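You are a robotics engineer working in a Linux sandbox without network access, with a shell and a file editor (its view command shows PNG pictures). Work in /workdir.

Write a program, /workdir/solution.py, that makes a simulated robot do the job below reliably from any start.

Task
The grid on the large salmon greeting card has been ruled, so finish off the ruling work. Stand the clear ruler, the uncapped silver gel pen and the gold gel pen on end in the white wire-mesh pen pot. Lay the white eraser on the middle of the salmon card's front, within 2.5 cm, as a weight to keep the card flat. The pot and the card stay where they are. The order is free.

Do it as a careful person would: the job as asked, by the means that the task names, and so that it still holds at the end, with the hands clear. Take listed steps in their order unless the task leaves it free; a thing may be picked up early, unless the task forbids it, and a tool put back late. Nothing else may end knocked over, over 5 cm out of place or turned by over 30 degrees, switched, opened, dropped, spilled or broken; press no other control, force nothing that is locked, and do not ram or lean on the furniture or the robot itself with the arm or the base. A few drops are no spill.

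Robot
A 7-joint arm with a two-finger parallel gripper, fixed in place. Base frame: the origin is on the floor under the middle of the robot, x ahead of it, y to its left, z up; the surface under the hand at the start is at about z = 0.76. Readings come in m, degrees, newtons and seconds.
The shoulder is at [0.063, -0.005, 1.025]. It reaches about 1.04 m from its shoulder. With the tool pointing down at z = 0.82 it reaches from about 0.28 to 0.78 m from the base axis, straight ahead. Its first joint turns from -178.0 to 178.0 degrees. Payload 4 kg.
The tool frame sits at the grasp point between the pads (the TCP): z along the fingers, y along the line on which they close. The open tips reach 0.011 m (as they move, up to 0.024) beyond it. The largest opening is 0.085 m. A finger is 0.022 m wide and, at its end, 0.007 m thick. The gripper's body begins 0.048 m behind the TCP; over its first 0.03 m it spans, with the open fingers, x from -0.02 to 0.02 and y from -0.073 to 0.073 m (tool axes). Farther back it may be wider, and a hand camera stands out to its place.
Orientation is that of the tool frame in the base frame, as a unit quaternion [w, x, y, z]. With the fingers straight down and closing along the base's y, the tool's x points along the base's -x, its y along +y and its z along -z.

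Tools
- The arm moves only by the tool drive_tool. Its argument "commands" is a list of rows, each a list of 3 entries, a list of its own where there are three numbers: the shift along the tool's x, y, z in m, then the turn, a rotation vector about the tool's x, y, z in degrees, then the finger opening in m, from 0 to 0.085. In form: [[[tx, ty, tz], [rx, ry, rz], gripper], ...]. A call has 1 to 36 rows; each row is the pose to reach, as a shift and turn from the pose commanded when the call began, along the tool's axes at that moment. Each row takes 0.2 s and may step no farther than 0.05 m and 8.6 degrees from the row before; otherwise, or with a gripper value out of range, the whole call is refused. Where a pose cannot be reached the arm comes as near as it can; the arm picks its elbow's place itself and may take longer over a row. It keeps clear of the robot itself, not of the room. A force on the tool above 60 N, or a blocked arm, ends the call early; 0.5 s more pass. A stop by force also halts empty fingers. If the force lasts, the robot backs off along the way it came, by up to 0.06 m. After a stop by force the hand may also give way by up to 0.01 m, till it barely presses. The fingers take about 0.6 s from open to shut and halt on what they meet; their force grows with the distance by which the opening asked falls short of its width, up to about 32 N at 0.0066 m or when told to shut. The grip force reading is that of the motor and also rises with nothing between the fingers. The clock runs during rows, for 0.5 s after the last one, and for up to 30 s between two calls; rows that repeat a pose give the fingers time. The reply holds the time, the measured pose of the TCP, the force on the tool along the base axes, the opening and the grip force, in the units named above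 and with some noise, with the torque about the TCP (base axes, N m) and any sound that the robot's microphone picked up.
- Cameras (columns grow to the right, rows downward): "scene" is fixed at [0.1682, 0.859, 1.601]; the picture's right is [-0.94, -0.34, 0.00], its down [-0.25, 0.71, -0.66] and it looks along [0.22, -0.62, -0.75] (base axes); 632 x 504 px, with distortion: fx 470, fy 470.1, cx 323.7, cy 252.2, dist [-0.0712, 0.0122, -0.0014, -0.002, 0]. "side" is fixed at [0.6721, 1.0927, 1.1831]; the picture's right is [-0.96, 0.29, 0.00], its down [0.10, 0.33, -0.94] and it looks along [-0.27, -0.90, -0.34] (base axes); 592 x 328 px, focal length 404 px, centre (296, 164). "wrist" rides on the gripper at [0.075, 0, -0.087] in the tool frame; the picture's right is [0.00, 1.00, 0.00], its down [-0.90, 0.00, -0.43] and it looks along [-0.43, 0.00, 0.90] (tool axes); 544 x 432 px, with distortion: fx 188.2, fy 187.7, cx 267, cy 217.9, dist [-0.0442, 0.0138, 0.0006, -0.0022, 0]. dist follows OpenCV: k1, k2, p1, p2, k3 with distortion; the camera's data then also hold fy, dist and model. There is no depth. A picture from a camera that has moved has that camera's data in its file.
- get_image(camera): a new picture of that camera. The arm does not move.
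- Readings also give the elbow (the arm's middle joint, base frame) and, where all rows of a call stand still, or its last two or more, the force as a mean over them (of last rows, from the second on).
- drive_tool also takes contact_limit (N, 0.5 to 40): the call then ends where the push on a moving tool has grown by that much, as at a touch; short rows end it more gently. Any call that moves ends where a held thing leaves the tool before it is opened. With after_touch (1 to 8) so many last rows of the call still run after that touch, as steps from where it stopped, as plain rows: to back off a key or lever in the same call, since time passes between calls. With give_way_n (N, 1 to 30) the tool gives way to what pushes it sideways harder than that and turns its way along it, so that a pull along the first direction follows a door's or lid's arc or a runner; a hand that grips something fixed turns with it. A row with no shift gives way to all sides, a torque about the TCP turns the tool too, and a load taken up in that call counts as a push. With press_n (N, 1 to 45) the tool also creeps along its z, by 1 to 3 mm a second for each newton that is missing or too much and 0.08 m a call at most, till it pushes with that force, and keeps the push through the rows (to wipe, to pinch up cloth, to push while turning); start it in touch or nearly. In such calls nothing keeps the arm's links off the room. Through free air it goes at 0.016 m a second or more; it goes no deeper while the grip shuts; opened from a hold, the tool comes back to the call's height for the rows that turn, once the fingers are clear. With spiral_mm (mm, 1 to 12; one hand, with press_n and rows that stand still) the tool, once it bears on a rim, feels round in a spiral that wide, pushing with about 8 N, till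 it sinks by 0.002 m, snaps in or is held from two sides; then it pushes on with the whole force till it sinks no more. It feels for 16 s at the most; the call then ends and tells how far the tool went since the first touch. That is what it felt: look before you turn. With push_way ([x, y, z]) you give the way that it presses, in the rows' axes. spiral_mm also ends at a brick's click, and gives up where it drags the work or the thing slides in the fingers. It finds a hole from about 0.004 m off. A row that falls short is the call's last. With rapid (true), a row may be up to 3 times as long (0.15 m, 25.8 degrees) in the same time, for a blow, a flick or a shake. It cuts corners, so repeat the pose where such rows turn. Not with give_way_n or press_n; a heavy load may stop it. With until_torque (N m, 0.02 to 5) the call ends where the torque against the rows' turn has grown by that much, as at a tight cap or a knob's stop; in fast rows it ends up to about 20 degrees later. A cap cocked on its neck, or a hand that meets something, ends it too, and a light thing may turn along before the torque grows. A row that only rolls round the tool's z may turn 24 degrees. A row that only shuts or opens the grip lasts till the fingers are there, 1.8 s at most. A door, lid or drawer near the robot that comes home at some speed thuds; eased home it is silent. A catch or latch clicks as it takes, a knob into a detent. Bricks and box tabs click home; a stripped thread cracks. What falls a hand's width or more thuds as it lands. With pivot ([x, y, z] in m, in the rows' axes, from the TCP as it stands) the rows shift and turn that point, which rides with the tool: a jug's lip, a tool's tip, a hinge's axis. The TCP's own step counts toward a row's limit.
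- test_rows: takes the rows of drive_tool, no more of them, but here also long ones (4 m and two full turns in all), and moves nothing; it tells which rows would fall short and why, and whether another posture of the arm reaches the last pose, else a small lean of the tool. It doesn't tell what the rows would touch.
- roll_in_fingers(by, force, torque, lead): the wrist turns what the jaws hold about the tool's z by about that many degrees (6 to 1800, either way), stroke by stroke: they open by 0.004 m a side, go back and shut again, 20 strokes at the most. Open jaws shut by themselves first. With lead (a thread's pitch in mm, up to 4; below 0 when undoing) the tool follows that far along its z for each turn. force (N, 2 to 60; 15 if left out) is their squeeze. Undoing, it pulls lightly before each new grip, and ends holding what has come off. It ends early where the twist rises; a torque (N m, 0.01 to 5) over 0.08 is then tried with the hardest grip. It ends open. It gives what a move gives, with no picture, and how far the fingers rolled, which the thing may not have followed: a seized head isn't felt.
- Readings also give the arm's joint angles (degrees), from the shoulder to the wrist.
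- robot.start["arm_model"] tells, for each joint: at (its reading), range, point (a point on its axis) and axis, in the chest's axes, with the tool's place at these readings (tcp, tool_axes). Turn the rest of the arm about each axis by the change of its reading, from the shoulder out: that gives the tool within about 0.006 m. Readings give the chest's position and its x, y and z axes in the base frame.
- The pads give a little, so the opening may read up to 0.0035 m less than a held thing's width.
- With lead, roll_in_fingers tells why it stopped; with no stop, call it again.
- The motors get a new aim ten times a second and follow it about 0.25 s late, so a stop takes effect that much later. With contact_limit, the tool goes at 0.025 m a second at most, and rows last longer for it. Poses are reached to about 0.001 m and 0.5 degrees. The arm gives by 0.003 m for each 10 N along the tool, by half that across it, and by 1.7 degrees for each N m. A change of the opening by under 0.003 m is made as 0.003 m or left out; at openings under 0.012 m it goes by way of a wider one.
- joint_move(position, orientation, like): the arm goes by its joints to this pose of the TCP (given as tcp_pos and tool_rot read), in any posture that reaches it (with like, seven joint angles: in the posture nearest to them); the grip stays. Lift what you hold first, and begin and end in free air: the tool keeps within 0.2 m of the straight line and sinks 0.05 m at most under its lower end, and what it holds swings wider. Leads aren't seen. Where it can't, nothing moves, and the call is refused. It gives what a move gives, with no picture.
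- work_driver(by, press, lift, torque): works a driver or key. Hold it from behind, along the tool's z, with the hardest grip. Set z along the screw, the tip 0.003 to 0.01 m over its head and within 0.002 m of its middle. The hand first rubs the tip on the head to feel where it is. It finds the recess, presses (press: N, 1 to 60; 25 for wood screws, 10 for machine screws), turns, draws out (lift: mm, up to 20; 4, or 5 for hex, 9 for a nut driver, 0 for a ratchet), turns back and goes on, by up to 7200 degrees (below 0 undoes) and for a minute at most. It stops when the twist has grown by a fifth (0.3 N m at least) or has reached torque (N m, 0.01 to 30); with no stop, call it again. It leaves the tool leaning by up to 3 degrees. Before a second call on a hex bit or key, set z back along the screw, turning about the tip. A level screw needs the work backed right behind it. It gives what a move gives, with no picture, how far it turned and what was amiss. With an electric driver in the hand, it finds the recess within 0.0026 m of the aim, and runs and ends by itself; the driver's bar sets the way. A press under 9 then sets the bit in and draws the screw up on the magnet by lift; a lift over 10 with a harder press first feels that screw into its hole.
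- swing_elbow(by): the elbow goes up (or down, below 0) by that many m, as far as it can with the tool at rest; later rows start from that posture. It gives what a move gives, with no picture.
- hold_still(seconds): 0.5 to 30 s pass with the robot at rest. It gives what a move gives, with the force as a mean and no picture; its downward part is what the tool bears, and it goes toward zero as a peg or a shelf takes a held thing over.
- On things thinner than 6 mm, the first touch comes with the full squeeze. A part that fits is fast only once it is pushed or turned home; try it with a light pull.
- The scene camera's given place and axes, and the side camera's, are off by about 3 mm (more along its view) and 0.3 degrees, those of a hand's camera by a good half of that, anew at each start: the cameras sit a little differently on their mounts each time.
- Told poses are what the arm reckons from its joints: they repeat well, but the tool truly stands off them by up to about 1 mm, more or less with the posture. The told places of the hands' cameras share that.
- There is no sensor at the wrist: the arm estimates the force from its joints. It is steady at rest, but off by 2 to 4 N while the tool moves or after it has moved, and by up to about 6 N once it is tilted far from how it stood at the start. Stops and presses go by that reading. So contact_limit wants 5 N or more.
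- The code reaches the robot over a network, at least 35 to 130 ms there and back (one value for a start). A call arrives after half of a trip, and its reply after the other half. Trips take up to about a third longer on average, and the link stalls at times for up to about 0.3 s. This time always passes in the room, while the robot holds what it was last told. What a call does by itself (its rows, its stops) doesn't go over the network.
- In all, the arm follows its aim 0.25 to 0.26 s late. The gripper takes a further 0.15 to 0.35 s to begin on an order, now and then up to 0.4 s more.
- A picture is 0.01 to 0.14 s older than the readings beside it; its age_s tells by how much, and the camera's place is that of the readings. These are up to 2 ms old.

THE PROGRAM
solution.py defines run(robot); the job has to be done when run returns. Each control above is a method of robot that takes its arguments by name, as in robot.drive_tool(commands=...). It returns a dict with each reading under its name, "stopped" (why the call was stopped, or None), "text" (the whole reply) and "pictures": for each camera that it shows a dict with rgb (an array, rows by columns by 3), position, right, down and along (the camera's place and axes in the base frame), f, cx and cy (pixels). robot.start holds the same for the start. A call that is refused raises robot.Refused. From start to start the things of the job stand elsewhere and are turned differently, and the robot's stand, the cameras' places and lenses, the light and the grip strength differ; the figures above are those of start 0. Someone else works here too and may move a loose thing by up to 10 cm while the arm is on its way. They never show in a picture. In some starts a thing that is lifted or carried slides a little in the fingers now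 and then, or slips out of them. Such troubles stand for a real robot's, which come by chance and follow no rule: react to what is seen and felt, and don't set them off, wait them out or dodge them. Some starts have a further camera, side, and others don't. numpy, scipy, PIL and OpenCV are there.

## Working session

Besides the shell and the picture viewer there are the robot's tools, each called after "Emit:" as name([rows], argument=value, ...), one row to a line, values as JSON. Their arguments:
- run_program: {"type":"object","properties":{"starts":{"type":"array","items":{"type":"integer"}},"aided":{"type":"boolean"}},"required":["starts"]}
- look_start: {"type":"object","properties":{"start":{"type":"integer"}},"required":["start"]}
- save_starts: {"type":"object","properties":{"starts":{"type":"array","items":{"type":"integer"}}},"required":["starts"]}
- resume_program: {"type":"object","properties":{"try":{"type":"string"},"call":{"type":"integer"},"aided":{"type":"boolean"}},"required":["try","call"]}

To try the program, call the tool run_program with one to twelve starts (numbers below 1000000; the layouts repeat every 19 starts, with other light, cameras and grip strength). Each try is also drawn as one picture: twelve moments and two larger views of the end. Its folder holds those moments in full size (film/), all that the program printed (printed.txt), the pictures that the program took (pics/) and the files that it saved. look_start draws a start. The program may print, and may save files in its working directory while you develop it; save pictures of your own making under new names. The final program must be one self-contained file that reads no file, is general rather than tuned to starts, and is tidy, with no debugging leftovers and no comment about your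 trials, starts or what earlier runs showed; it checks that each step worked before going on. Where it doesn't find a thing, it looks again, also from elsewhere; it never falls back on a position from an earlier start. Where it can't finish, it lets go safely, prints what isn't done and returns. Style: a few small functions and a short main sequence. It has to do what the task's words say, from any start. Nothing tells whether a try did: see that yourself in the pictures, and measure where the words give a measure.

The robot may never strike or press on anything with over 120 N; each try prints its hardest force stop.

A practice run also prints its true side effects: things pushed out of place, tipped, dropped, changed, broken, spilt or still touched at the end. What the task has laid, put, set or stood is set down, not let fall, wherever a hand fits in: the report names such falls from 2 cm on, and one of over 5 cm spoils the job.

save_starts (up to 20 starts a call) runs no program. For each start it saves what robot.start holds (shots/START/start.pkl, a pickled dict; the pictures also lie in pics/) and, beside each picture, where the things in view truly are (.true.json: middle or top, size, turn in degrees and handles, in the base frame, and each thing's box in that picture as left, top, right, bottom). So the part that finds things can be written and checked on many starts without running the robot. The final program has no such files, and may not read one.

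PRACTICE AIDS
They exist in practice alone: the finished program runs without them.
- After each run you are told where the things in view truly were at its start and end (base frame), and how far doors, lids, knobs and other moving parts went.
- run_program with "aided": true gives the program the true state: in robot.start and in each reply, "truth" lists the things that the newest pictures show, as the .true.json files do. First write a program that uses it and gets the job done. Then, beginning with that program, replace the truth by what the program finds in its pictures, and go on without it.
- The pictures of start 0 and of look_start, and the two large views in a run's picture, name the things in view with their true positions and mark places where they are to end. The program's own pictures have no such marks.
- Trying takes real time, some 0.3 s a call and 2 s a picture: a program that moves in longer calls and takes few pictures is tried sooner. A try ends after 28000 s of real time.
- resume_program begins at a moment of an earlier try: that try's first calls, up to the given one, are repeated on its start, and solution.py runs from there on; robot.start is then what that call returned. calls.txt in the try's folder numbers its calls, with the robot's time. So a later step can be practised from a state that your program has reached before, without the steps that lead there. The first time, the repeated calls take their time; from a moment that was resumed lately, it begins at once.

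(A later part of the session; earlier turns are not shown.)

Emit:
run_program(starts=[390,391,392,393,394,395,396,397,398,399], aided=false)

```text
start 390: the program ran to its end; ended at 400 s after 192 calls; force stops 0; side effects: none; picture: runs/037_start390/film.png
truly, at the start (base frame, m): clear ruler middle [0.373, 0.34, 0.761], turned -4.0 degrees; pen pot middle [0.312, 0.088, 0.809], turned -152.0 degrees; silver gel pen middle [0.38, 0.23, 0.764], turned -90.0 degrees; gold gel pen middle [0.38, 0.4, 0.765], turned -90.0 degrees; eraser middle [0.436, 0.532, 0.766], turned -90.0 degrees; card front top [0.721, 0.3, 0.767], turned -90.0 degrees; glue stick cap middle [0.645, -0.025, 0.835], turned -90.0 degrees; red paint pan middle [0.49, -0.1, 0.766], turned -90.0 degrees; blue note card middle [0.522, -0.005, 0.76], turned -85.0 degrees; green note card middle [0.53, 0.105, 0.76], turned -107.0 degrees; blue paint pan middle [0.498, -0.153, 0.766], turned -90.0 degrees; glue stick middle [0.645, -0.025, 0.801], turned -90.0 degrees
truly, at the end (base frame, m): clear ruler middle [0.329, 0.059, 0.866], turned 119.0 degrees; pen pot middle [0.312, 0.088, 0.809], turned -152.0 degrees; silver gel pen middle [0.292, 0.075, 0.833], turned -116.0 degrees; gold gel pen middle [0.319, 0.112, 0.833], turned -149.0 degrees; eraser middle [0.724, 0.298, 0.767], turned -156.0 degrees; card front top [0.722, 0.3, 0.761], turned -90.0 degrees; glue stick cap middle [0.645, -0.025, 0.835], turned -90.0 degrees; glue stick middle [0.645, -0.025, 0.801], turned -90.0 degrees; grey pen cap middle [0.671, 0.116, 0.765], turned 60.0 degrees; green note card middle [0.53, 0.105, 0.76], turned -107.0 degrees; green finished card cover middle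 [0.862, -0.065, 1.13], turned to 55.0 degrees (shut 1.0, open 178.0); blue note card middle [0.522, -0.005, 0.76], turned -85.0 degrees; white card offcut middle [0.695, 0.135, 0.76], turned -15.0 degrees; green pen cap middle [0.752, 0.033, 0.766], turned 89.0 degrees; gold pen cap middle [0.312, 0.125, 0.882], turned -152.0 degrees; blue stick-on gem middle [0.726, -0.021, 0.763], turned -90.0 degrees
truly, parts that move: heat tool switch slides from 0 (shut) to 13 (open) mm: 0 at the start, 0 to 0 on the way, 0 at the end; card cover turns from 0 (shut) to 178 (open) degrees: 4.9 at the start, -0 to 4.9 on the way, 0.4 at the end; embossing press lever turns from 0 (shut) to 50 (open) degrees: -0 at the start, -0 to -0 on the way, -0 at the end; green finished card cover turns from 1 (shut) to 178 (open) degrees: 55 at the start, 55 to 55 on the way, 55 at the end
Setback: the eraser is not in the fingers as planned.
Done.

start 391: the program ran to its end; ended at 391 s after 208 calls; force stops 0; side effects: none; picture: runs/037_start391/film.png
truly, at the start (base frame, m): clear ruler middle [0.313, 0.247, 0.761], turned -170.0 degrees; pen pot middle [0.404, 0.076, 0.809], turned -141.0 degrees; silver gel pen middle [0.38, 0.18, 0.764], turned -90.0 degrees; gold gel pen middle [0.38, 0.35, 0.765], turned -90.0 degrees; eraser middle [0.375, 0.459, 0.766], turned -90.0 degrees; card front top [0.721, 0.25, 0.767], turned -90.0 degrees; gold pen cap middle [0.433, 0.349, 0.766], turned -90.0 degrees; white note card middle [0.525, 0.45, 0.76], turned -76.0 degrees
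truly, at the end (base frame, m): clear ruler middle [0.421, 0.047, 0.867], turned -58.0 degrees; pen pot middle [0.404, 0.076, 0.809], turned -141.0 degrees; silver gel pen middle [0.391, 0.055, 0.833], turned -90.0 degrees; gold gel pen middle [0.419, 0.097, 0.833], turned -153.0 degrees; eraser middle [0.724, 0.248, 0.767], turned -159.0 degrees; card front top [0.722, 0.25, 0.761], turned -90.0 degrees; glue stick cap middle [0.645, -0.075, 0.835], turned -90.0 degrees; gold pen cap middle [0.416, 0.111, 0.882], turned -157.0 degrees; glue stick middle [0.645, -0.075, 0.801], turned -90.0 degrees; grey pen cap middle [0.671, 0.066, 0.765], turned 60.0 degrees; green note card middle [0.53, 0.055, 0.76], turned -107.0 degrees; green finished card cover middle [0.862, -0.115, 1.13], turned to 55.0 degrees (shut 1.0, open 178.0); white card offcut middle [0.695, 0.085, 0.76], turned -15.0 degrees; blue note card middle [0.522, -0.055, 0.76], turned -85.0 degrees; green pen cap middle [0.752, -0.017, 0.766], turned 89.0 degrees; pink pen cap middle [0.777, 0.031, 0.766], turned 84.0 degrees
truly, parts that move: heat tool switch slides from 0 (shut) to 13 (open) mm: 0 at the start, 0 to 0 on the way, 0 at the end; card cover turns from 0 (shut) to 178 (open) degrees: 4.9 at the start, -0 to 4.9 on the way, 0.4 at the end; embossing press lever turns from 0 (shut) to 50 (open) degrees: -0 at the start, -0 to -0 on the way, -0 at the end; green finished card cover turns from 1 (shut) to 178 (open) degrees: 55 at the start, 55 to 55 on the way, 55 at the end
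Done.

start 392: the program ran to its end; ended at 339 s after 164 calls; force stops 0; side effects: none; picture: runs/037_start392/film.png
truly, at the start (base frame, m): clear ruler middle [0.308, 0.357, 0.761], turned -3.0 degrees; pen pot middle [0.232, 0.209, 0.809], turned 16.0 degrees; silver gel pen middle [0.38, 0.28, 0.764], turned -90.0 degrees; gold gel pen middle [0.38, 0.45, 0.765], turned -90.0 degrees; eraser middle [0.403, 0.552, 0.766], turned -90.0 degrees; card front top [0.721, 0.35, 0.767], turned -90.0 degrees; gold pen cap middle [0.433, 0.449, 0.766], turned -90.0 degrees
truly, at the end (base frame, m): clear ruler middle [0.256, 0.187, 0.869], turned 136.0 degrees; pen pot middle [0.232, 0.209, 0.809], turned 16.0 degrees; silver gel pen middle [0.219, 0.189, 0.833], turned -120.0 degrees; gold gel pen middle [0.237, 0.233, 0.833], turned -135.0 degrees; eraser middle [0.722, 0.347, 0.767], turned -152.0 degrees; card front top [0.722, 0.35, 0.761], turned -90.0 degrees; glue stick cap middle [0.645, 0.025, 0.835], turned -90.0 degrees; glue stick middle [0.645, 0.025, 0.801], turned -90.0 degrees; green finished card cover middle [0.862, -0.015, 1.13], turned to 55.0 degrees (shut 1.0, open 178.0); green note card middle [0.53, 0.155, 0.76], turned -107.0 degrees; grey pen cap middle [0.671, 0.166, 0.765], turned 60.0 degrees; blue note card middle [0.522, 0.045, 0.76], turned -85.0 degrees; white card offcut middle [0.695, 0.185, 0.76], turned -15.0 degrees; green pen cap middle [0.752, 0.083, 0.766], turned 89.0 degrees; blue stick-on gem middle [0.726, 0.029, 0.763], turned -90.0 degrees; gold stick-on gem middle [0.726, 0.001, 0.763], turned -90.0 degrees
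truly, parts that move: heat tool switch slides from 0 (shut) to 13 (open) mm: 0 at the start, 0 to 0 on the way, 0 at the end; card cover turns from 0 (shut) to 178 (open) degrees: 4.9 at the start, -0 to 4.9 on the way, 0.4 at the end; green finished card cover turns from 1 (shut) to 178 (open) degrees: 55 at the start, 55 to 55 on the way, 55 at the end
Done.

start 393: the program ran to its end; ended at 334 s after 162 calls; force stops 0; side effects: none; picture: runs/037_start393/film.png
truly, at the start (base frame, m): clear ruler middle [0.291, 0.297, 0.761], turned 70.0 degrees; pen pot middle [0.452, -0.06, 0.809], turned -178.0 degrees; silver gel pen middle [0.43, 0.28, 0.764], turned -90.0 degrees; gold gel pen middle [0.43, 0.45, 0.765], turned -90.0 degrees; eraser middle [0.466, 0.571, 0.766], turned -90.0 degrees; card front top [0.771, 0.35, 0.767], turned -90.0 degrees; red paint pan middle [0.54, -0.05, 0.766], turned -90.0 degrees; blue note card middle [0.572, 0.045, 0.76], turned -85.0 degrees
truly, at the end (base frame, m): clear ruler middle [0.46, -0.091, 0.868], turned 104.0 degrees; pen pot middle [0.452, -0.06, 0.809], turned -178.0 degrees; silver gel pen middle [0.432, -0.071, 0.832], turned 166.0 degrees; gold gel pen middle [0.469, -0.041, 0.833], turned -165.0 degrees; eraser middle [0.775, 0.349, 0.767], turned -153.0 degrees; card front top [0.772, 0.35, 0.761], turned -90.0 degrees; gold pen cap middle [0.469, -0.027, 0.882], turned -169.0 degrees; glue stick cap middle [0.695, 0.025, 0.835], turned -90.0 degrees; glue stick middle [0.695, 0.025, 0.801], turned -90.0 degrees; blue note card middle [0.572, 0.045, 0.76], turned -85.0 degrees; green note card middle [0.58, 0.155, 0.76], turned -107.0 degrees; grey pen cap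 middle [0.721, 0.166, 0.765], turned 60.0 degrees; red paint pan middle [0.54, -0.05, 0.766], turned -90.0 degrees; green finished card cover middle [0.912, -0.015, 1.13], turned to 55.0 degrees (shut 1.0, open 178.0); white card offcut middle [0.745, 0.185, 0.76], turned -15.0 degrees; art brush middle [0.6, -0.11, 0.765], turned 86.0 degrees
truly, parts that move: heat tool switch slides from 0 (shut) to 13 (open) mm: 0 at the start, 0 to 0 on the way, 0 at the end; card cover turns from 0 (shut) to 178 (open) degrees: 4.9 at the start, -0 to 4.9 on the way, 0.4 at the end; green finished card cover turns from 1 (shut) to 178 (open) degrees: 55 at the start, 55 to 55 on the way, 55 at the end
Done.

start 394: the program ran to its end; ended at 369 s after 185 calls; force stops 0; side effects: none; picture: runs/037_start394/film.png
truly, at the start (base frame, m): clear ruler middle [0.365, 0.299, 0.761], turned 5.0 degrees; pen pot middle [0.403, 0.045, 0.809], turned 8.0 degrees; silver gel pen middle [0.38, 0.23, 0.764], turned -90.0 degrees; gold gel pen middle [0.38, 0.4, 0.765], turned -90.0 degrees; eraser middle [0.404, 0.538, 0.766], turned -90.0 degrees; card front top [0.721, 0.3, 0.767], turned -90.0 degrees
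truly, at the end (base frame, m): clear ruler middle [0.421, 0.016, 0.866], turned 123.0 degrees; pen pot middle [0.403, 0.045, 0.809], turned 8.0 degrees; silver gel pen middle [0.382, 0.033, 0.833], turned -123.0 degrees; gold gel pen middle [0.401, 0.068, 0.832], turned -156.0 degrees; eraser middle [0.722, 0.299, 0.767], turned -155.0 degrees; card front top [0.722, 0.3, 0.761], turned -90.0 degrees; glue stick cap middle [0.645, -0.025, 0.835], turned -90.0 degrees; gold pen cap middle [0.388, 0.082, 0.882], turned -156.0 degrees; glue stick middle [0.645, -0.025, 0.801], turned -90.0 degrees; grey pen cap middle [0.671, 0.116, 0.765], turned 60.0 degrees; green note card middle [0.53, 0.105, 0.76], turned -107.0 degrees; green finished card cover middle [0.862, -0.065, 1.13], turned to 55.0 degrees (shut 1.0, open 178.0); blue note card middle [0.522, -0.005, 0.76], turned -85.0 degrees; white card offcut middle [0.695, 0.135, 0.76], turned -15.0 degrees; green pen cap middle [0.752, 0.033, 0.766], turned 89.0 degrees; blue stick-on gem middle [0.726, -0.021, 0.763], turned -90.0 degrees
truly, parts that move: heat tool switch slides from 0 (shut) to 13 (open) mm: 0 at the start, 0 to 0 on the way, 0 at the end; card cover turns from 0 (shut) to 178 (open) degrees: 4.9 at the start, -0 to 4.9 on the way, 0.4 at the end; embossing press lever turns from 0 (shut) to 50 (open) degrees: -0 at the start, -0 to -0 on the way, -0 at the end; green finished card cover turns from 1 (shut) to 178 (open) degrees: 55 at the start, 55 to 55 on the way, 55 at the end
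Setback: the move was stopped in row 4: the held thing left the tool; the commanded pose is now the measured one.
Done.

start 395: the program ran to its end; ended at 366 s after 175 calls; force stops 0; side effects: none; picture: runs/037_start395/film.png
truly, at the start (base frame, m): clear ruler middle [0.226, 0.244, 0.761], turned -75.0 degrees; pen pot middle [0.404, -0.009, 0.809], turned 60.0 degrees; silver gel pen middle [0.38, 0.18, 0.764], turned -90.0 degrees; gold gel pen middle [0.38, 0.35, 0.765], turned -90.0 degrees; eraser middle [0.374, 0.481, 0.766], turned -90.0 degrees; card front top [0.721, 0.25, 0.767], turned -90.0 degrees; glue stick cap middle [0.645, -0.075, 0.835], turned -90.0 degrees; blue note card middle [0.522, -0.055, 0.76], turned -85.0 degrees; green note card middle [0.53, 0.055, 0.76], turned -107.0 degrees; red paint pan middle [0.49, -0.15, 0.766], turned -90.0 degrees
truly, at the end (base frame, m): clear ruler middle [0.413, -0.04, 0.869], turned -71.0 degrees; pen pot middle [0.404, -0.01, 0.809], turned 60.0 degrees; silver gel pen middle [0.381, -0.018, 0.833], turned -132.0 degrees; gold gel pen middle [0.422, 0.008, 0.833], turned -165.0 degrees; eraser middle [0.715, 0.247, 0.767], turned 21.0 degrees; card front top [0.722, 0.25, 0.761], turned -90.0 degrees; gold pen cap middle [0.422, 0.023, 0.882], turned -169.0 degrees; glue stick cap middle [0.645, -0.075, 0.835], turned -90.0 degrees; glue stick middle [0.645, -0.075, 0.801], turned -90.0 degrees; grey pen cap middle [0.671, 0.066, 0.765], turned 60.0 degrees; green note card middle [0.53, 0.055, 0.76], turned -107.0 degrees; white card offcut middle [0.695, 0.085, 0.76], turned -15.0 degrees; blue note card middle [0.522, -0.055, 0.76], turned -85.0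 degrees; green pen cap middle [0.752, -0.017, 0.766], turned 89.0 degrees; pink pen cap middle [0.777, 0.031, 0.766], turned 84.0 degrees; blue stick-on gem middle [0.726, -0.071, 0.763], turned -90.0 degrees
truly, parts that move: heat tool switch slides from 0 (shut) to 13 (open) mm: 0 at the start, 0 to 0 on the way, 0 at the end; card cover turns from 0 (shut) to 178 (open) degrees: 4.9 at the start, -0 to 4.9 on the way, 0.4 at the end; embossing press lever turns from 0 (shut) to 50 (open) degrees: -0 at the start, -0 to -0 on the way, -0 at the end
Done.

start 396: the program ran to its end; ended at 343 s after 166 calls; force stops 0; side effects: none; picture: runs/037_start396/film.png
truly, at the start (base frame, m): clear ruler middle [0.223, 0.303, 0.761], turned -85.0 degrees; pen pot middle [0.29, 0.05, 0.809], turned -143.0 degrees; silver gel pen middle [0.38, 0.18, 0.764], turned -90.0 degrees; gold gel pen middle [0.38, 0.35, 0.765], turned -90.0 degrees; eraser middle [0.425, 0.455, 0.766], turned -90.0 degrees; card front top [0.721, 0.25, 0.767], turned -90.0 degrees; gold pen cap middle [0.433, 0.349, 0.766], turned -90.0 degrees; white note card middle [0.525, 0.45, 0.76], turned -76.0 degrees; rubber stamp middle [0.635, 0.44, 0.793], turned -66.0 degrees; cream note card middle [0.54, 0.556, 0.76], turned -97.0 degrees; green note card middle [0.53, 0.055, 0.76], turned -107.0 degrees; rubber stamp middle [0.665, 0.525, 0.793], turned -103.0 degrees; card cover middle [0.721, 0.25, 0.767], turned to 4.9 degrees (shut 0.0, open 178.0); salmon greeting card middle [0.72, 0.25, 0.76], turned -90.0 degrees; green card offcut middle [0.725, 0.41, 0.76], turned -65.0 degrees
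truly, at the end (base frame, m): clear ruler middle [0.306, 0.022, 0.869], turned -60.0 degrees; pen pot middle [0.29, 0.05, 0.809], turned -143.0 degrees; silver gel pen middle [0.27, 0.038, 0.833], turned -123.0 degrees; gold gel pen middle [0.305, 0.07, 0.833], turned -157.0 degrees; eraser middle [0.725, 0.249, 0.767], turned -159.0 degrees; card front top [0.722, 0.25, 0.761], turned -90.0 degrees; glue stick cap middle [0.645, -0.075, 0.835], turned -90.0 degrees; glue stick middle [0.645, -0.075, 0.801], turned -90.0 degrees; grey pen cap middle [0.671, 0.066, 0.765], turned 60.0 degrees; green note card middle [0.53, 0.055, 0.76], turned -107.0 degrees; green finished card cover middle [0.862, -0.115, 1.13], turned to 55.0 degrees (shut 1.0, open 178.0); white card offcut middle [0.695, 0.085, 0.76], turned -15.0 degrees; blue note card middle [0.522, -0.055, 0.76], turned -85.0 degrees; green pen cap middle [0.752, -0.017, 0.766], turned 89.0 degrees; pink pen cap middle [0.777, 0.031, 0.766], turned 84.0 degrees; blue stick-on gem middle [0.726, -0.071, 0.763], turned -90.0 degrees
truly, parts that move: card cover turns from 0 (shut) to 178 (open) degrees: 4.9 at the start, -0 to 4.9 on the way, 0.4 at the end; heat tool switch slides from 0 (shut) to 13 (open) mm: 0 at the start, 0 to 0 on the way, 0 at the end; embossing press lever turns from 0 (shut) to 50 (open) degrees: -0 at the start, -0 to -0 on the way, -0 at the end; green finished card cover turns from 1 (shut) to 178 (open) degrees: 55 at the start, 55 to 55 on the way, 55 at the end
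Done.

start 397: the program ran to its end; ended at 337 s after 166 calls; force stops 0; side effects: none; picture: runs/037_start397/film.png
truly, at the start (base frame, m): clear ruler middle [0.279, 0.378, 0.761], turned -96.0 degrees; pen pot middle [0.467, 0.264, 0.809], turned -173.0 degrees; silver gel pen middle [0.43, 0.18, 0.764], turned -90.0 degrees; gold gel pen middle [0.43, 0.35, 0.765], turned -90.0 degrees; eraser middle [0.496, 0.478, 0.766], turned -90.0 degrees; card front top [0.771, 0.25, 0.767], turned -90.0 degrees
truly, at the end (base frame, m): clear ruler middle [0.495, 0.248, 0.869], turned -28.0 degrees; pen pot middle [0.467, 0.264, 0.809], turned -173.0 degrees; silver gel pen middle [0.462, 0.265, 0.822], turned 40.0 degrees; gold gel pen middle [0.458, 0.241, 0.836], turned 88.0 degrees; eraser middle [0.773, 0.248, 0.767], turned -160.0 degrees; card front top [0.772, 0.25, 0.761], turned -90.0 degrees; glue stick cap middle [0.695, -0.075, 0.835], turned -90.0 degrees; glue stick middle [0.695, -0.075, 0.801], turned -90.0 degrees; green note card middle [0.58, 0.055, 0.76], turned -107.0 degrees; blue note card middle [0.572, -0.055, 0.76], turned -85.0 degrees; grey pen cap middle [0.721, 0.066, 0.765], turned 60.0 degrees; white card offcut middle [0.745, 0.085, 0.76], turned -15.0 degrees; red paint pan middle [0.54, -0.15, 0.766], turned -90.0 degrees; green finished card cover middle [0.912, -0.115, 1.13], turned to 55.0 degrees (shut 1.0, open 178.0); green pen cap middle [0.802, -0.017, 0.766], turned 89.0 degrees; blue stick-on gem middle [0.776, -0.071, 0.763], turned -90.0 degrees
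truly, parts that move: heat tool switch slides from 0 (shut) to 13 (open) mm: 0 at the start, 0 to 0 on the way, 0 at the end; card cover turns from 0 (shut) to 178 (open) degrees: 4.9 at the start, -0 to 4.9 on the way, 0.4 at the end; embossing press lever turns from 0 (shut) to 50 (open) degrees: -0 at the start, -0 to -0 on the way, -0 at the end; green finished card cover turns from 1 (shut) to 178 (open) degrees: 55 at the start, 55 to 55 on the way, 55 at the end
Done.

start 398: the program ran to its end; ended at 341 s after 164 calls; force stops 0; side effects: none; picture: runs/037_start398/film.png
truly, at the start (base frame, m): clear ruler middle [0.259, 0.432, 0.761], turned -97.0 degrees; pen pot middle [0.345, 0.176, 0.809], turned 174.0 degrees; silver gel pen middle [0.38, 0.28, 0.764], turned -90.0 degrees; gold gel pen middle [0.38, 0.45, 0.765], turned -90.0 degrees; eraser middle [0.386, 0.589, 0.766], turned -90.0 degrees; card front top [0.721, 0.35, 0.767], turned -90.0 degrees
truly, at the end (base frame, m): clear ruler middle [0.371, 0.155, 0.868], turned -37.0 degrees; pen pot middle [0.345, 0.176, 0.809], turned 174.0 degrees; silver gel pen middle [0.33, 0.157, 0.833], turned -98.0 degrees; gold gel pen middle [0.347, 0.201, 0.833], turned -129.0 degrees; eraser middle [0.724, 0.349, 0.767], turned -152.0 degrees; card front top [0.722, 0.35, 0.761], turned -90.0 degrees; glue stick cap middle [0.645, 0.025, 0.835], turned -90.0 degrees; glue stick middle [0.645, 0.025, 0.801], turned -90.0 degrees; green finished card cover middle [0.862, -0.015, 1.13], turned to 55.0 degrees (shut 1.0, open 178.0); green note card middle [0.53, 0.155, 0.76], turned -107.0 degrees; grey pen cap middle [0.671, 0.166, 0.765], turned 60.0 degrees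; blue note card middle [0.522, 0.045, 0.76], turned -85.0 degrees; gold pen cap middle [0.337, 0.212, 0.882], turned -133.0 degrees; white card offcut middle [0.695, 0.185, 0.76], turned -15.0 degrees; green pen cap middle [0.752, 0.083, 0.766], turned 89.0 degrees; blue stick-on gem middle [0.726, 0.029, 0.763], turned -90.0 degrees
truly, parts that move: heat tool switch slides from 0 (shut) to 13 (open) mm: 0 at the start, 0 to 0 on the way, 0 at the end; card cover turns from 0 (shut) to 178 (open) degrees: 4.9 at the start, -0 to 4.9 on the way, 0.4 at the end; green finished card cover turns from 1 (shut) to 178 (open) degrees: 55 at the start, 55 to 55 on the way, 55 at the end
Done.

start 399: the program ran to its end; ended at 361 s after 172 calls; force stops 0; side effects: none; picture: runs/037_start399/film.png
truly, at the start (base frame, m): clear ruler middle [0.223, 0.459, 0.761], turned -91.0 degrees; pen pot middle [0.374, 0.073, 0.809], turned 32.0 degrees; silver gel pen middle [0.38, 0.28, 0.764], turned -90.0 degrees; gold gel pen middle [0.38, 0.45, 0.765], turned -90.0 degrees; eraser middle [0.438, 0.584, 0.766], turned -90.0 degrees; card front top [0.721, 0.35, 0.767], turned -90.0 degrees
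truly, at the end (base frame, m): clear ruler middle [0.393, 0.045, 0.867], turned -56.0 degrees; pen pot middle [0.374, 0.073, 0.809], turned 32.0 degrees; silver gel pen middle [0.354, 0.06, 0.833], turned -127.0 degrees; gold gel pen middle [0.385, 0.095, 0.833], turned -146.0 degrees; eraser middle [0.723, 0.348, 0.767], turned -152.0 degrees; card front top [0.722, 0.35, 0.761], turned -90.0 degrees; glue stick cap middle [0.645, 0.025, 0.835], turned -90.0 degrees; gold pen cap middle [0.38, 0.109, 0.882], turned -149.0 degrees; glue stick middle [0.645, 0.025, 0.801], turned -90.0 degrees; green finished card cover middle [0.862, -0.015, 1.13], turned to 55.0 degrees (shut 1.0, open 178.0); green note card middle [0.53, 0.155, 0.76], turned -107.0 degrees; grey pen cap middle [0.671, 0.166, 0.765], turned 60.0 degrees; blue note card middle [0.522, 0.045, 0.76], turned -85.0 degrees; white card offcut middle [0.695, 0.185, 0.76], turned -15.0 degrees; green pen cap middle [0.752, 0.083, 0.766], turned 89.0 degrees; blue stick-on gem middle [0.726, 0.029, 0.763], turned -90.0 degrees
truly, parts that move: heat tool switch slides from 0 (shut) to 13 (open) mm: 0 at the start, 0 to 0 on the way, 0 at the end; card cover turns from 0 (shut) to 178 (open) degrees: 4.9 at the start, -0 to 4.9 on the way, 0.4 at the end; green finished card cover turns from 1 (shut) to 178 (open) degrees: 55 at the start, 55 to 55 on the way, 55 at the end
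Done.
```

```bash
cd /workdir && md5sum solution.py final_c.py && wc -l solution.py && ls runs | tail -22 && ls runs/037_start394 && for s in runs/036_* runs/037_*; do echo "== $s"; cat $s/printed.txt | head -20; done
```

```text
dcc0f03ea1bc897eaa416a2a2e5df4d9  solution.py
dcc0f03ea1bc897eaa416a2a2e5df4d9  final_c.py
937 solution.py
035_start370
035_start376
036_start380
036_start381
036_start382
036_start383
036_start384
036_start385
036_start386
036_start387
036_start388
036_start389
037_start390
037_start391
037_start392
037_start393
037_start394
037_start395
037_start396
037_start397
037_start398
037_start399
calls.txt
film
film.png
pics
printed.txt
solution.py
== runs/036_start380
Done.
== runs/036_start381
Done.
== runs/036_start382
Done.
== runs/036_start383
Done.
== runs/036_start384
Done.
== runs/036_start385
Setback: the move was stopped in row 10: the held thing left the tool; the commanded pose is now the measured one.
Setback: the clear ruler does not jut out far enough.
Done.
== runs/036_start386
Done.
== runs/036_start387
Setback: the clear ruler does not jut out far enough.
Done.
== runs/036_start388
Done.
== runs/036_start389
Done.
== runs/037_start390
Setback: the eraser is not in the fingers as planned.
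Done.
== runs/037_start391
Done.
== runs/037_start392
Done.
== runs/037_start393
Done.
== runs/037_start394
Setback: the move was stopped in row 4: the held thing left the tool; the commanded pose is now the measured one.
Done.
== runs/037_start395
Done.
== runs/037_start396
Done.
== runs/037_start397
Done.
== runs/037_start398
Done.
== runs/037_start399
Done.
```

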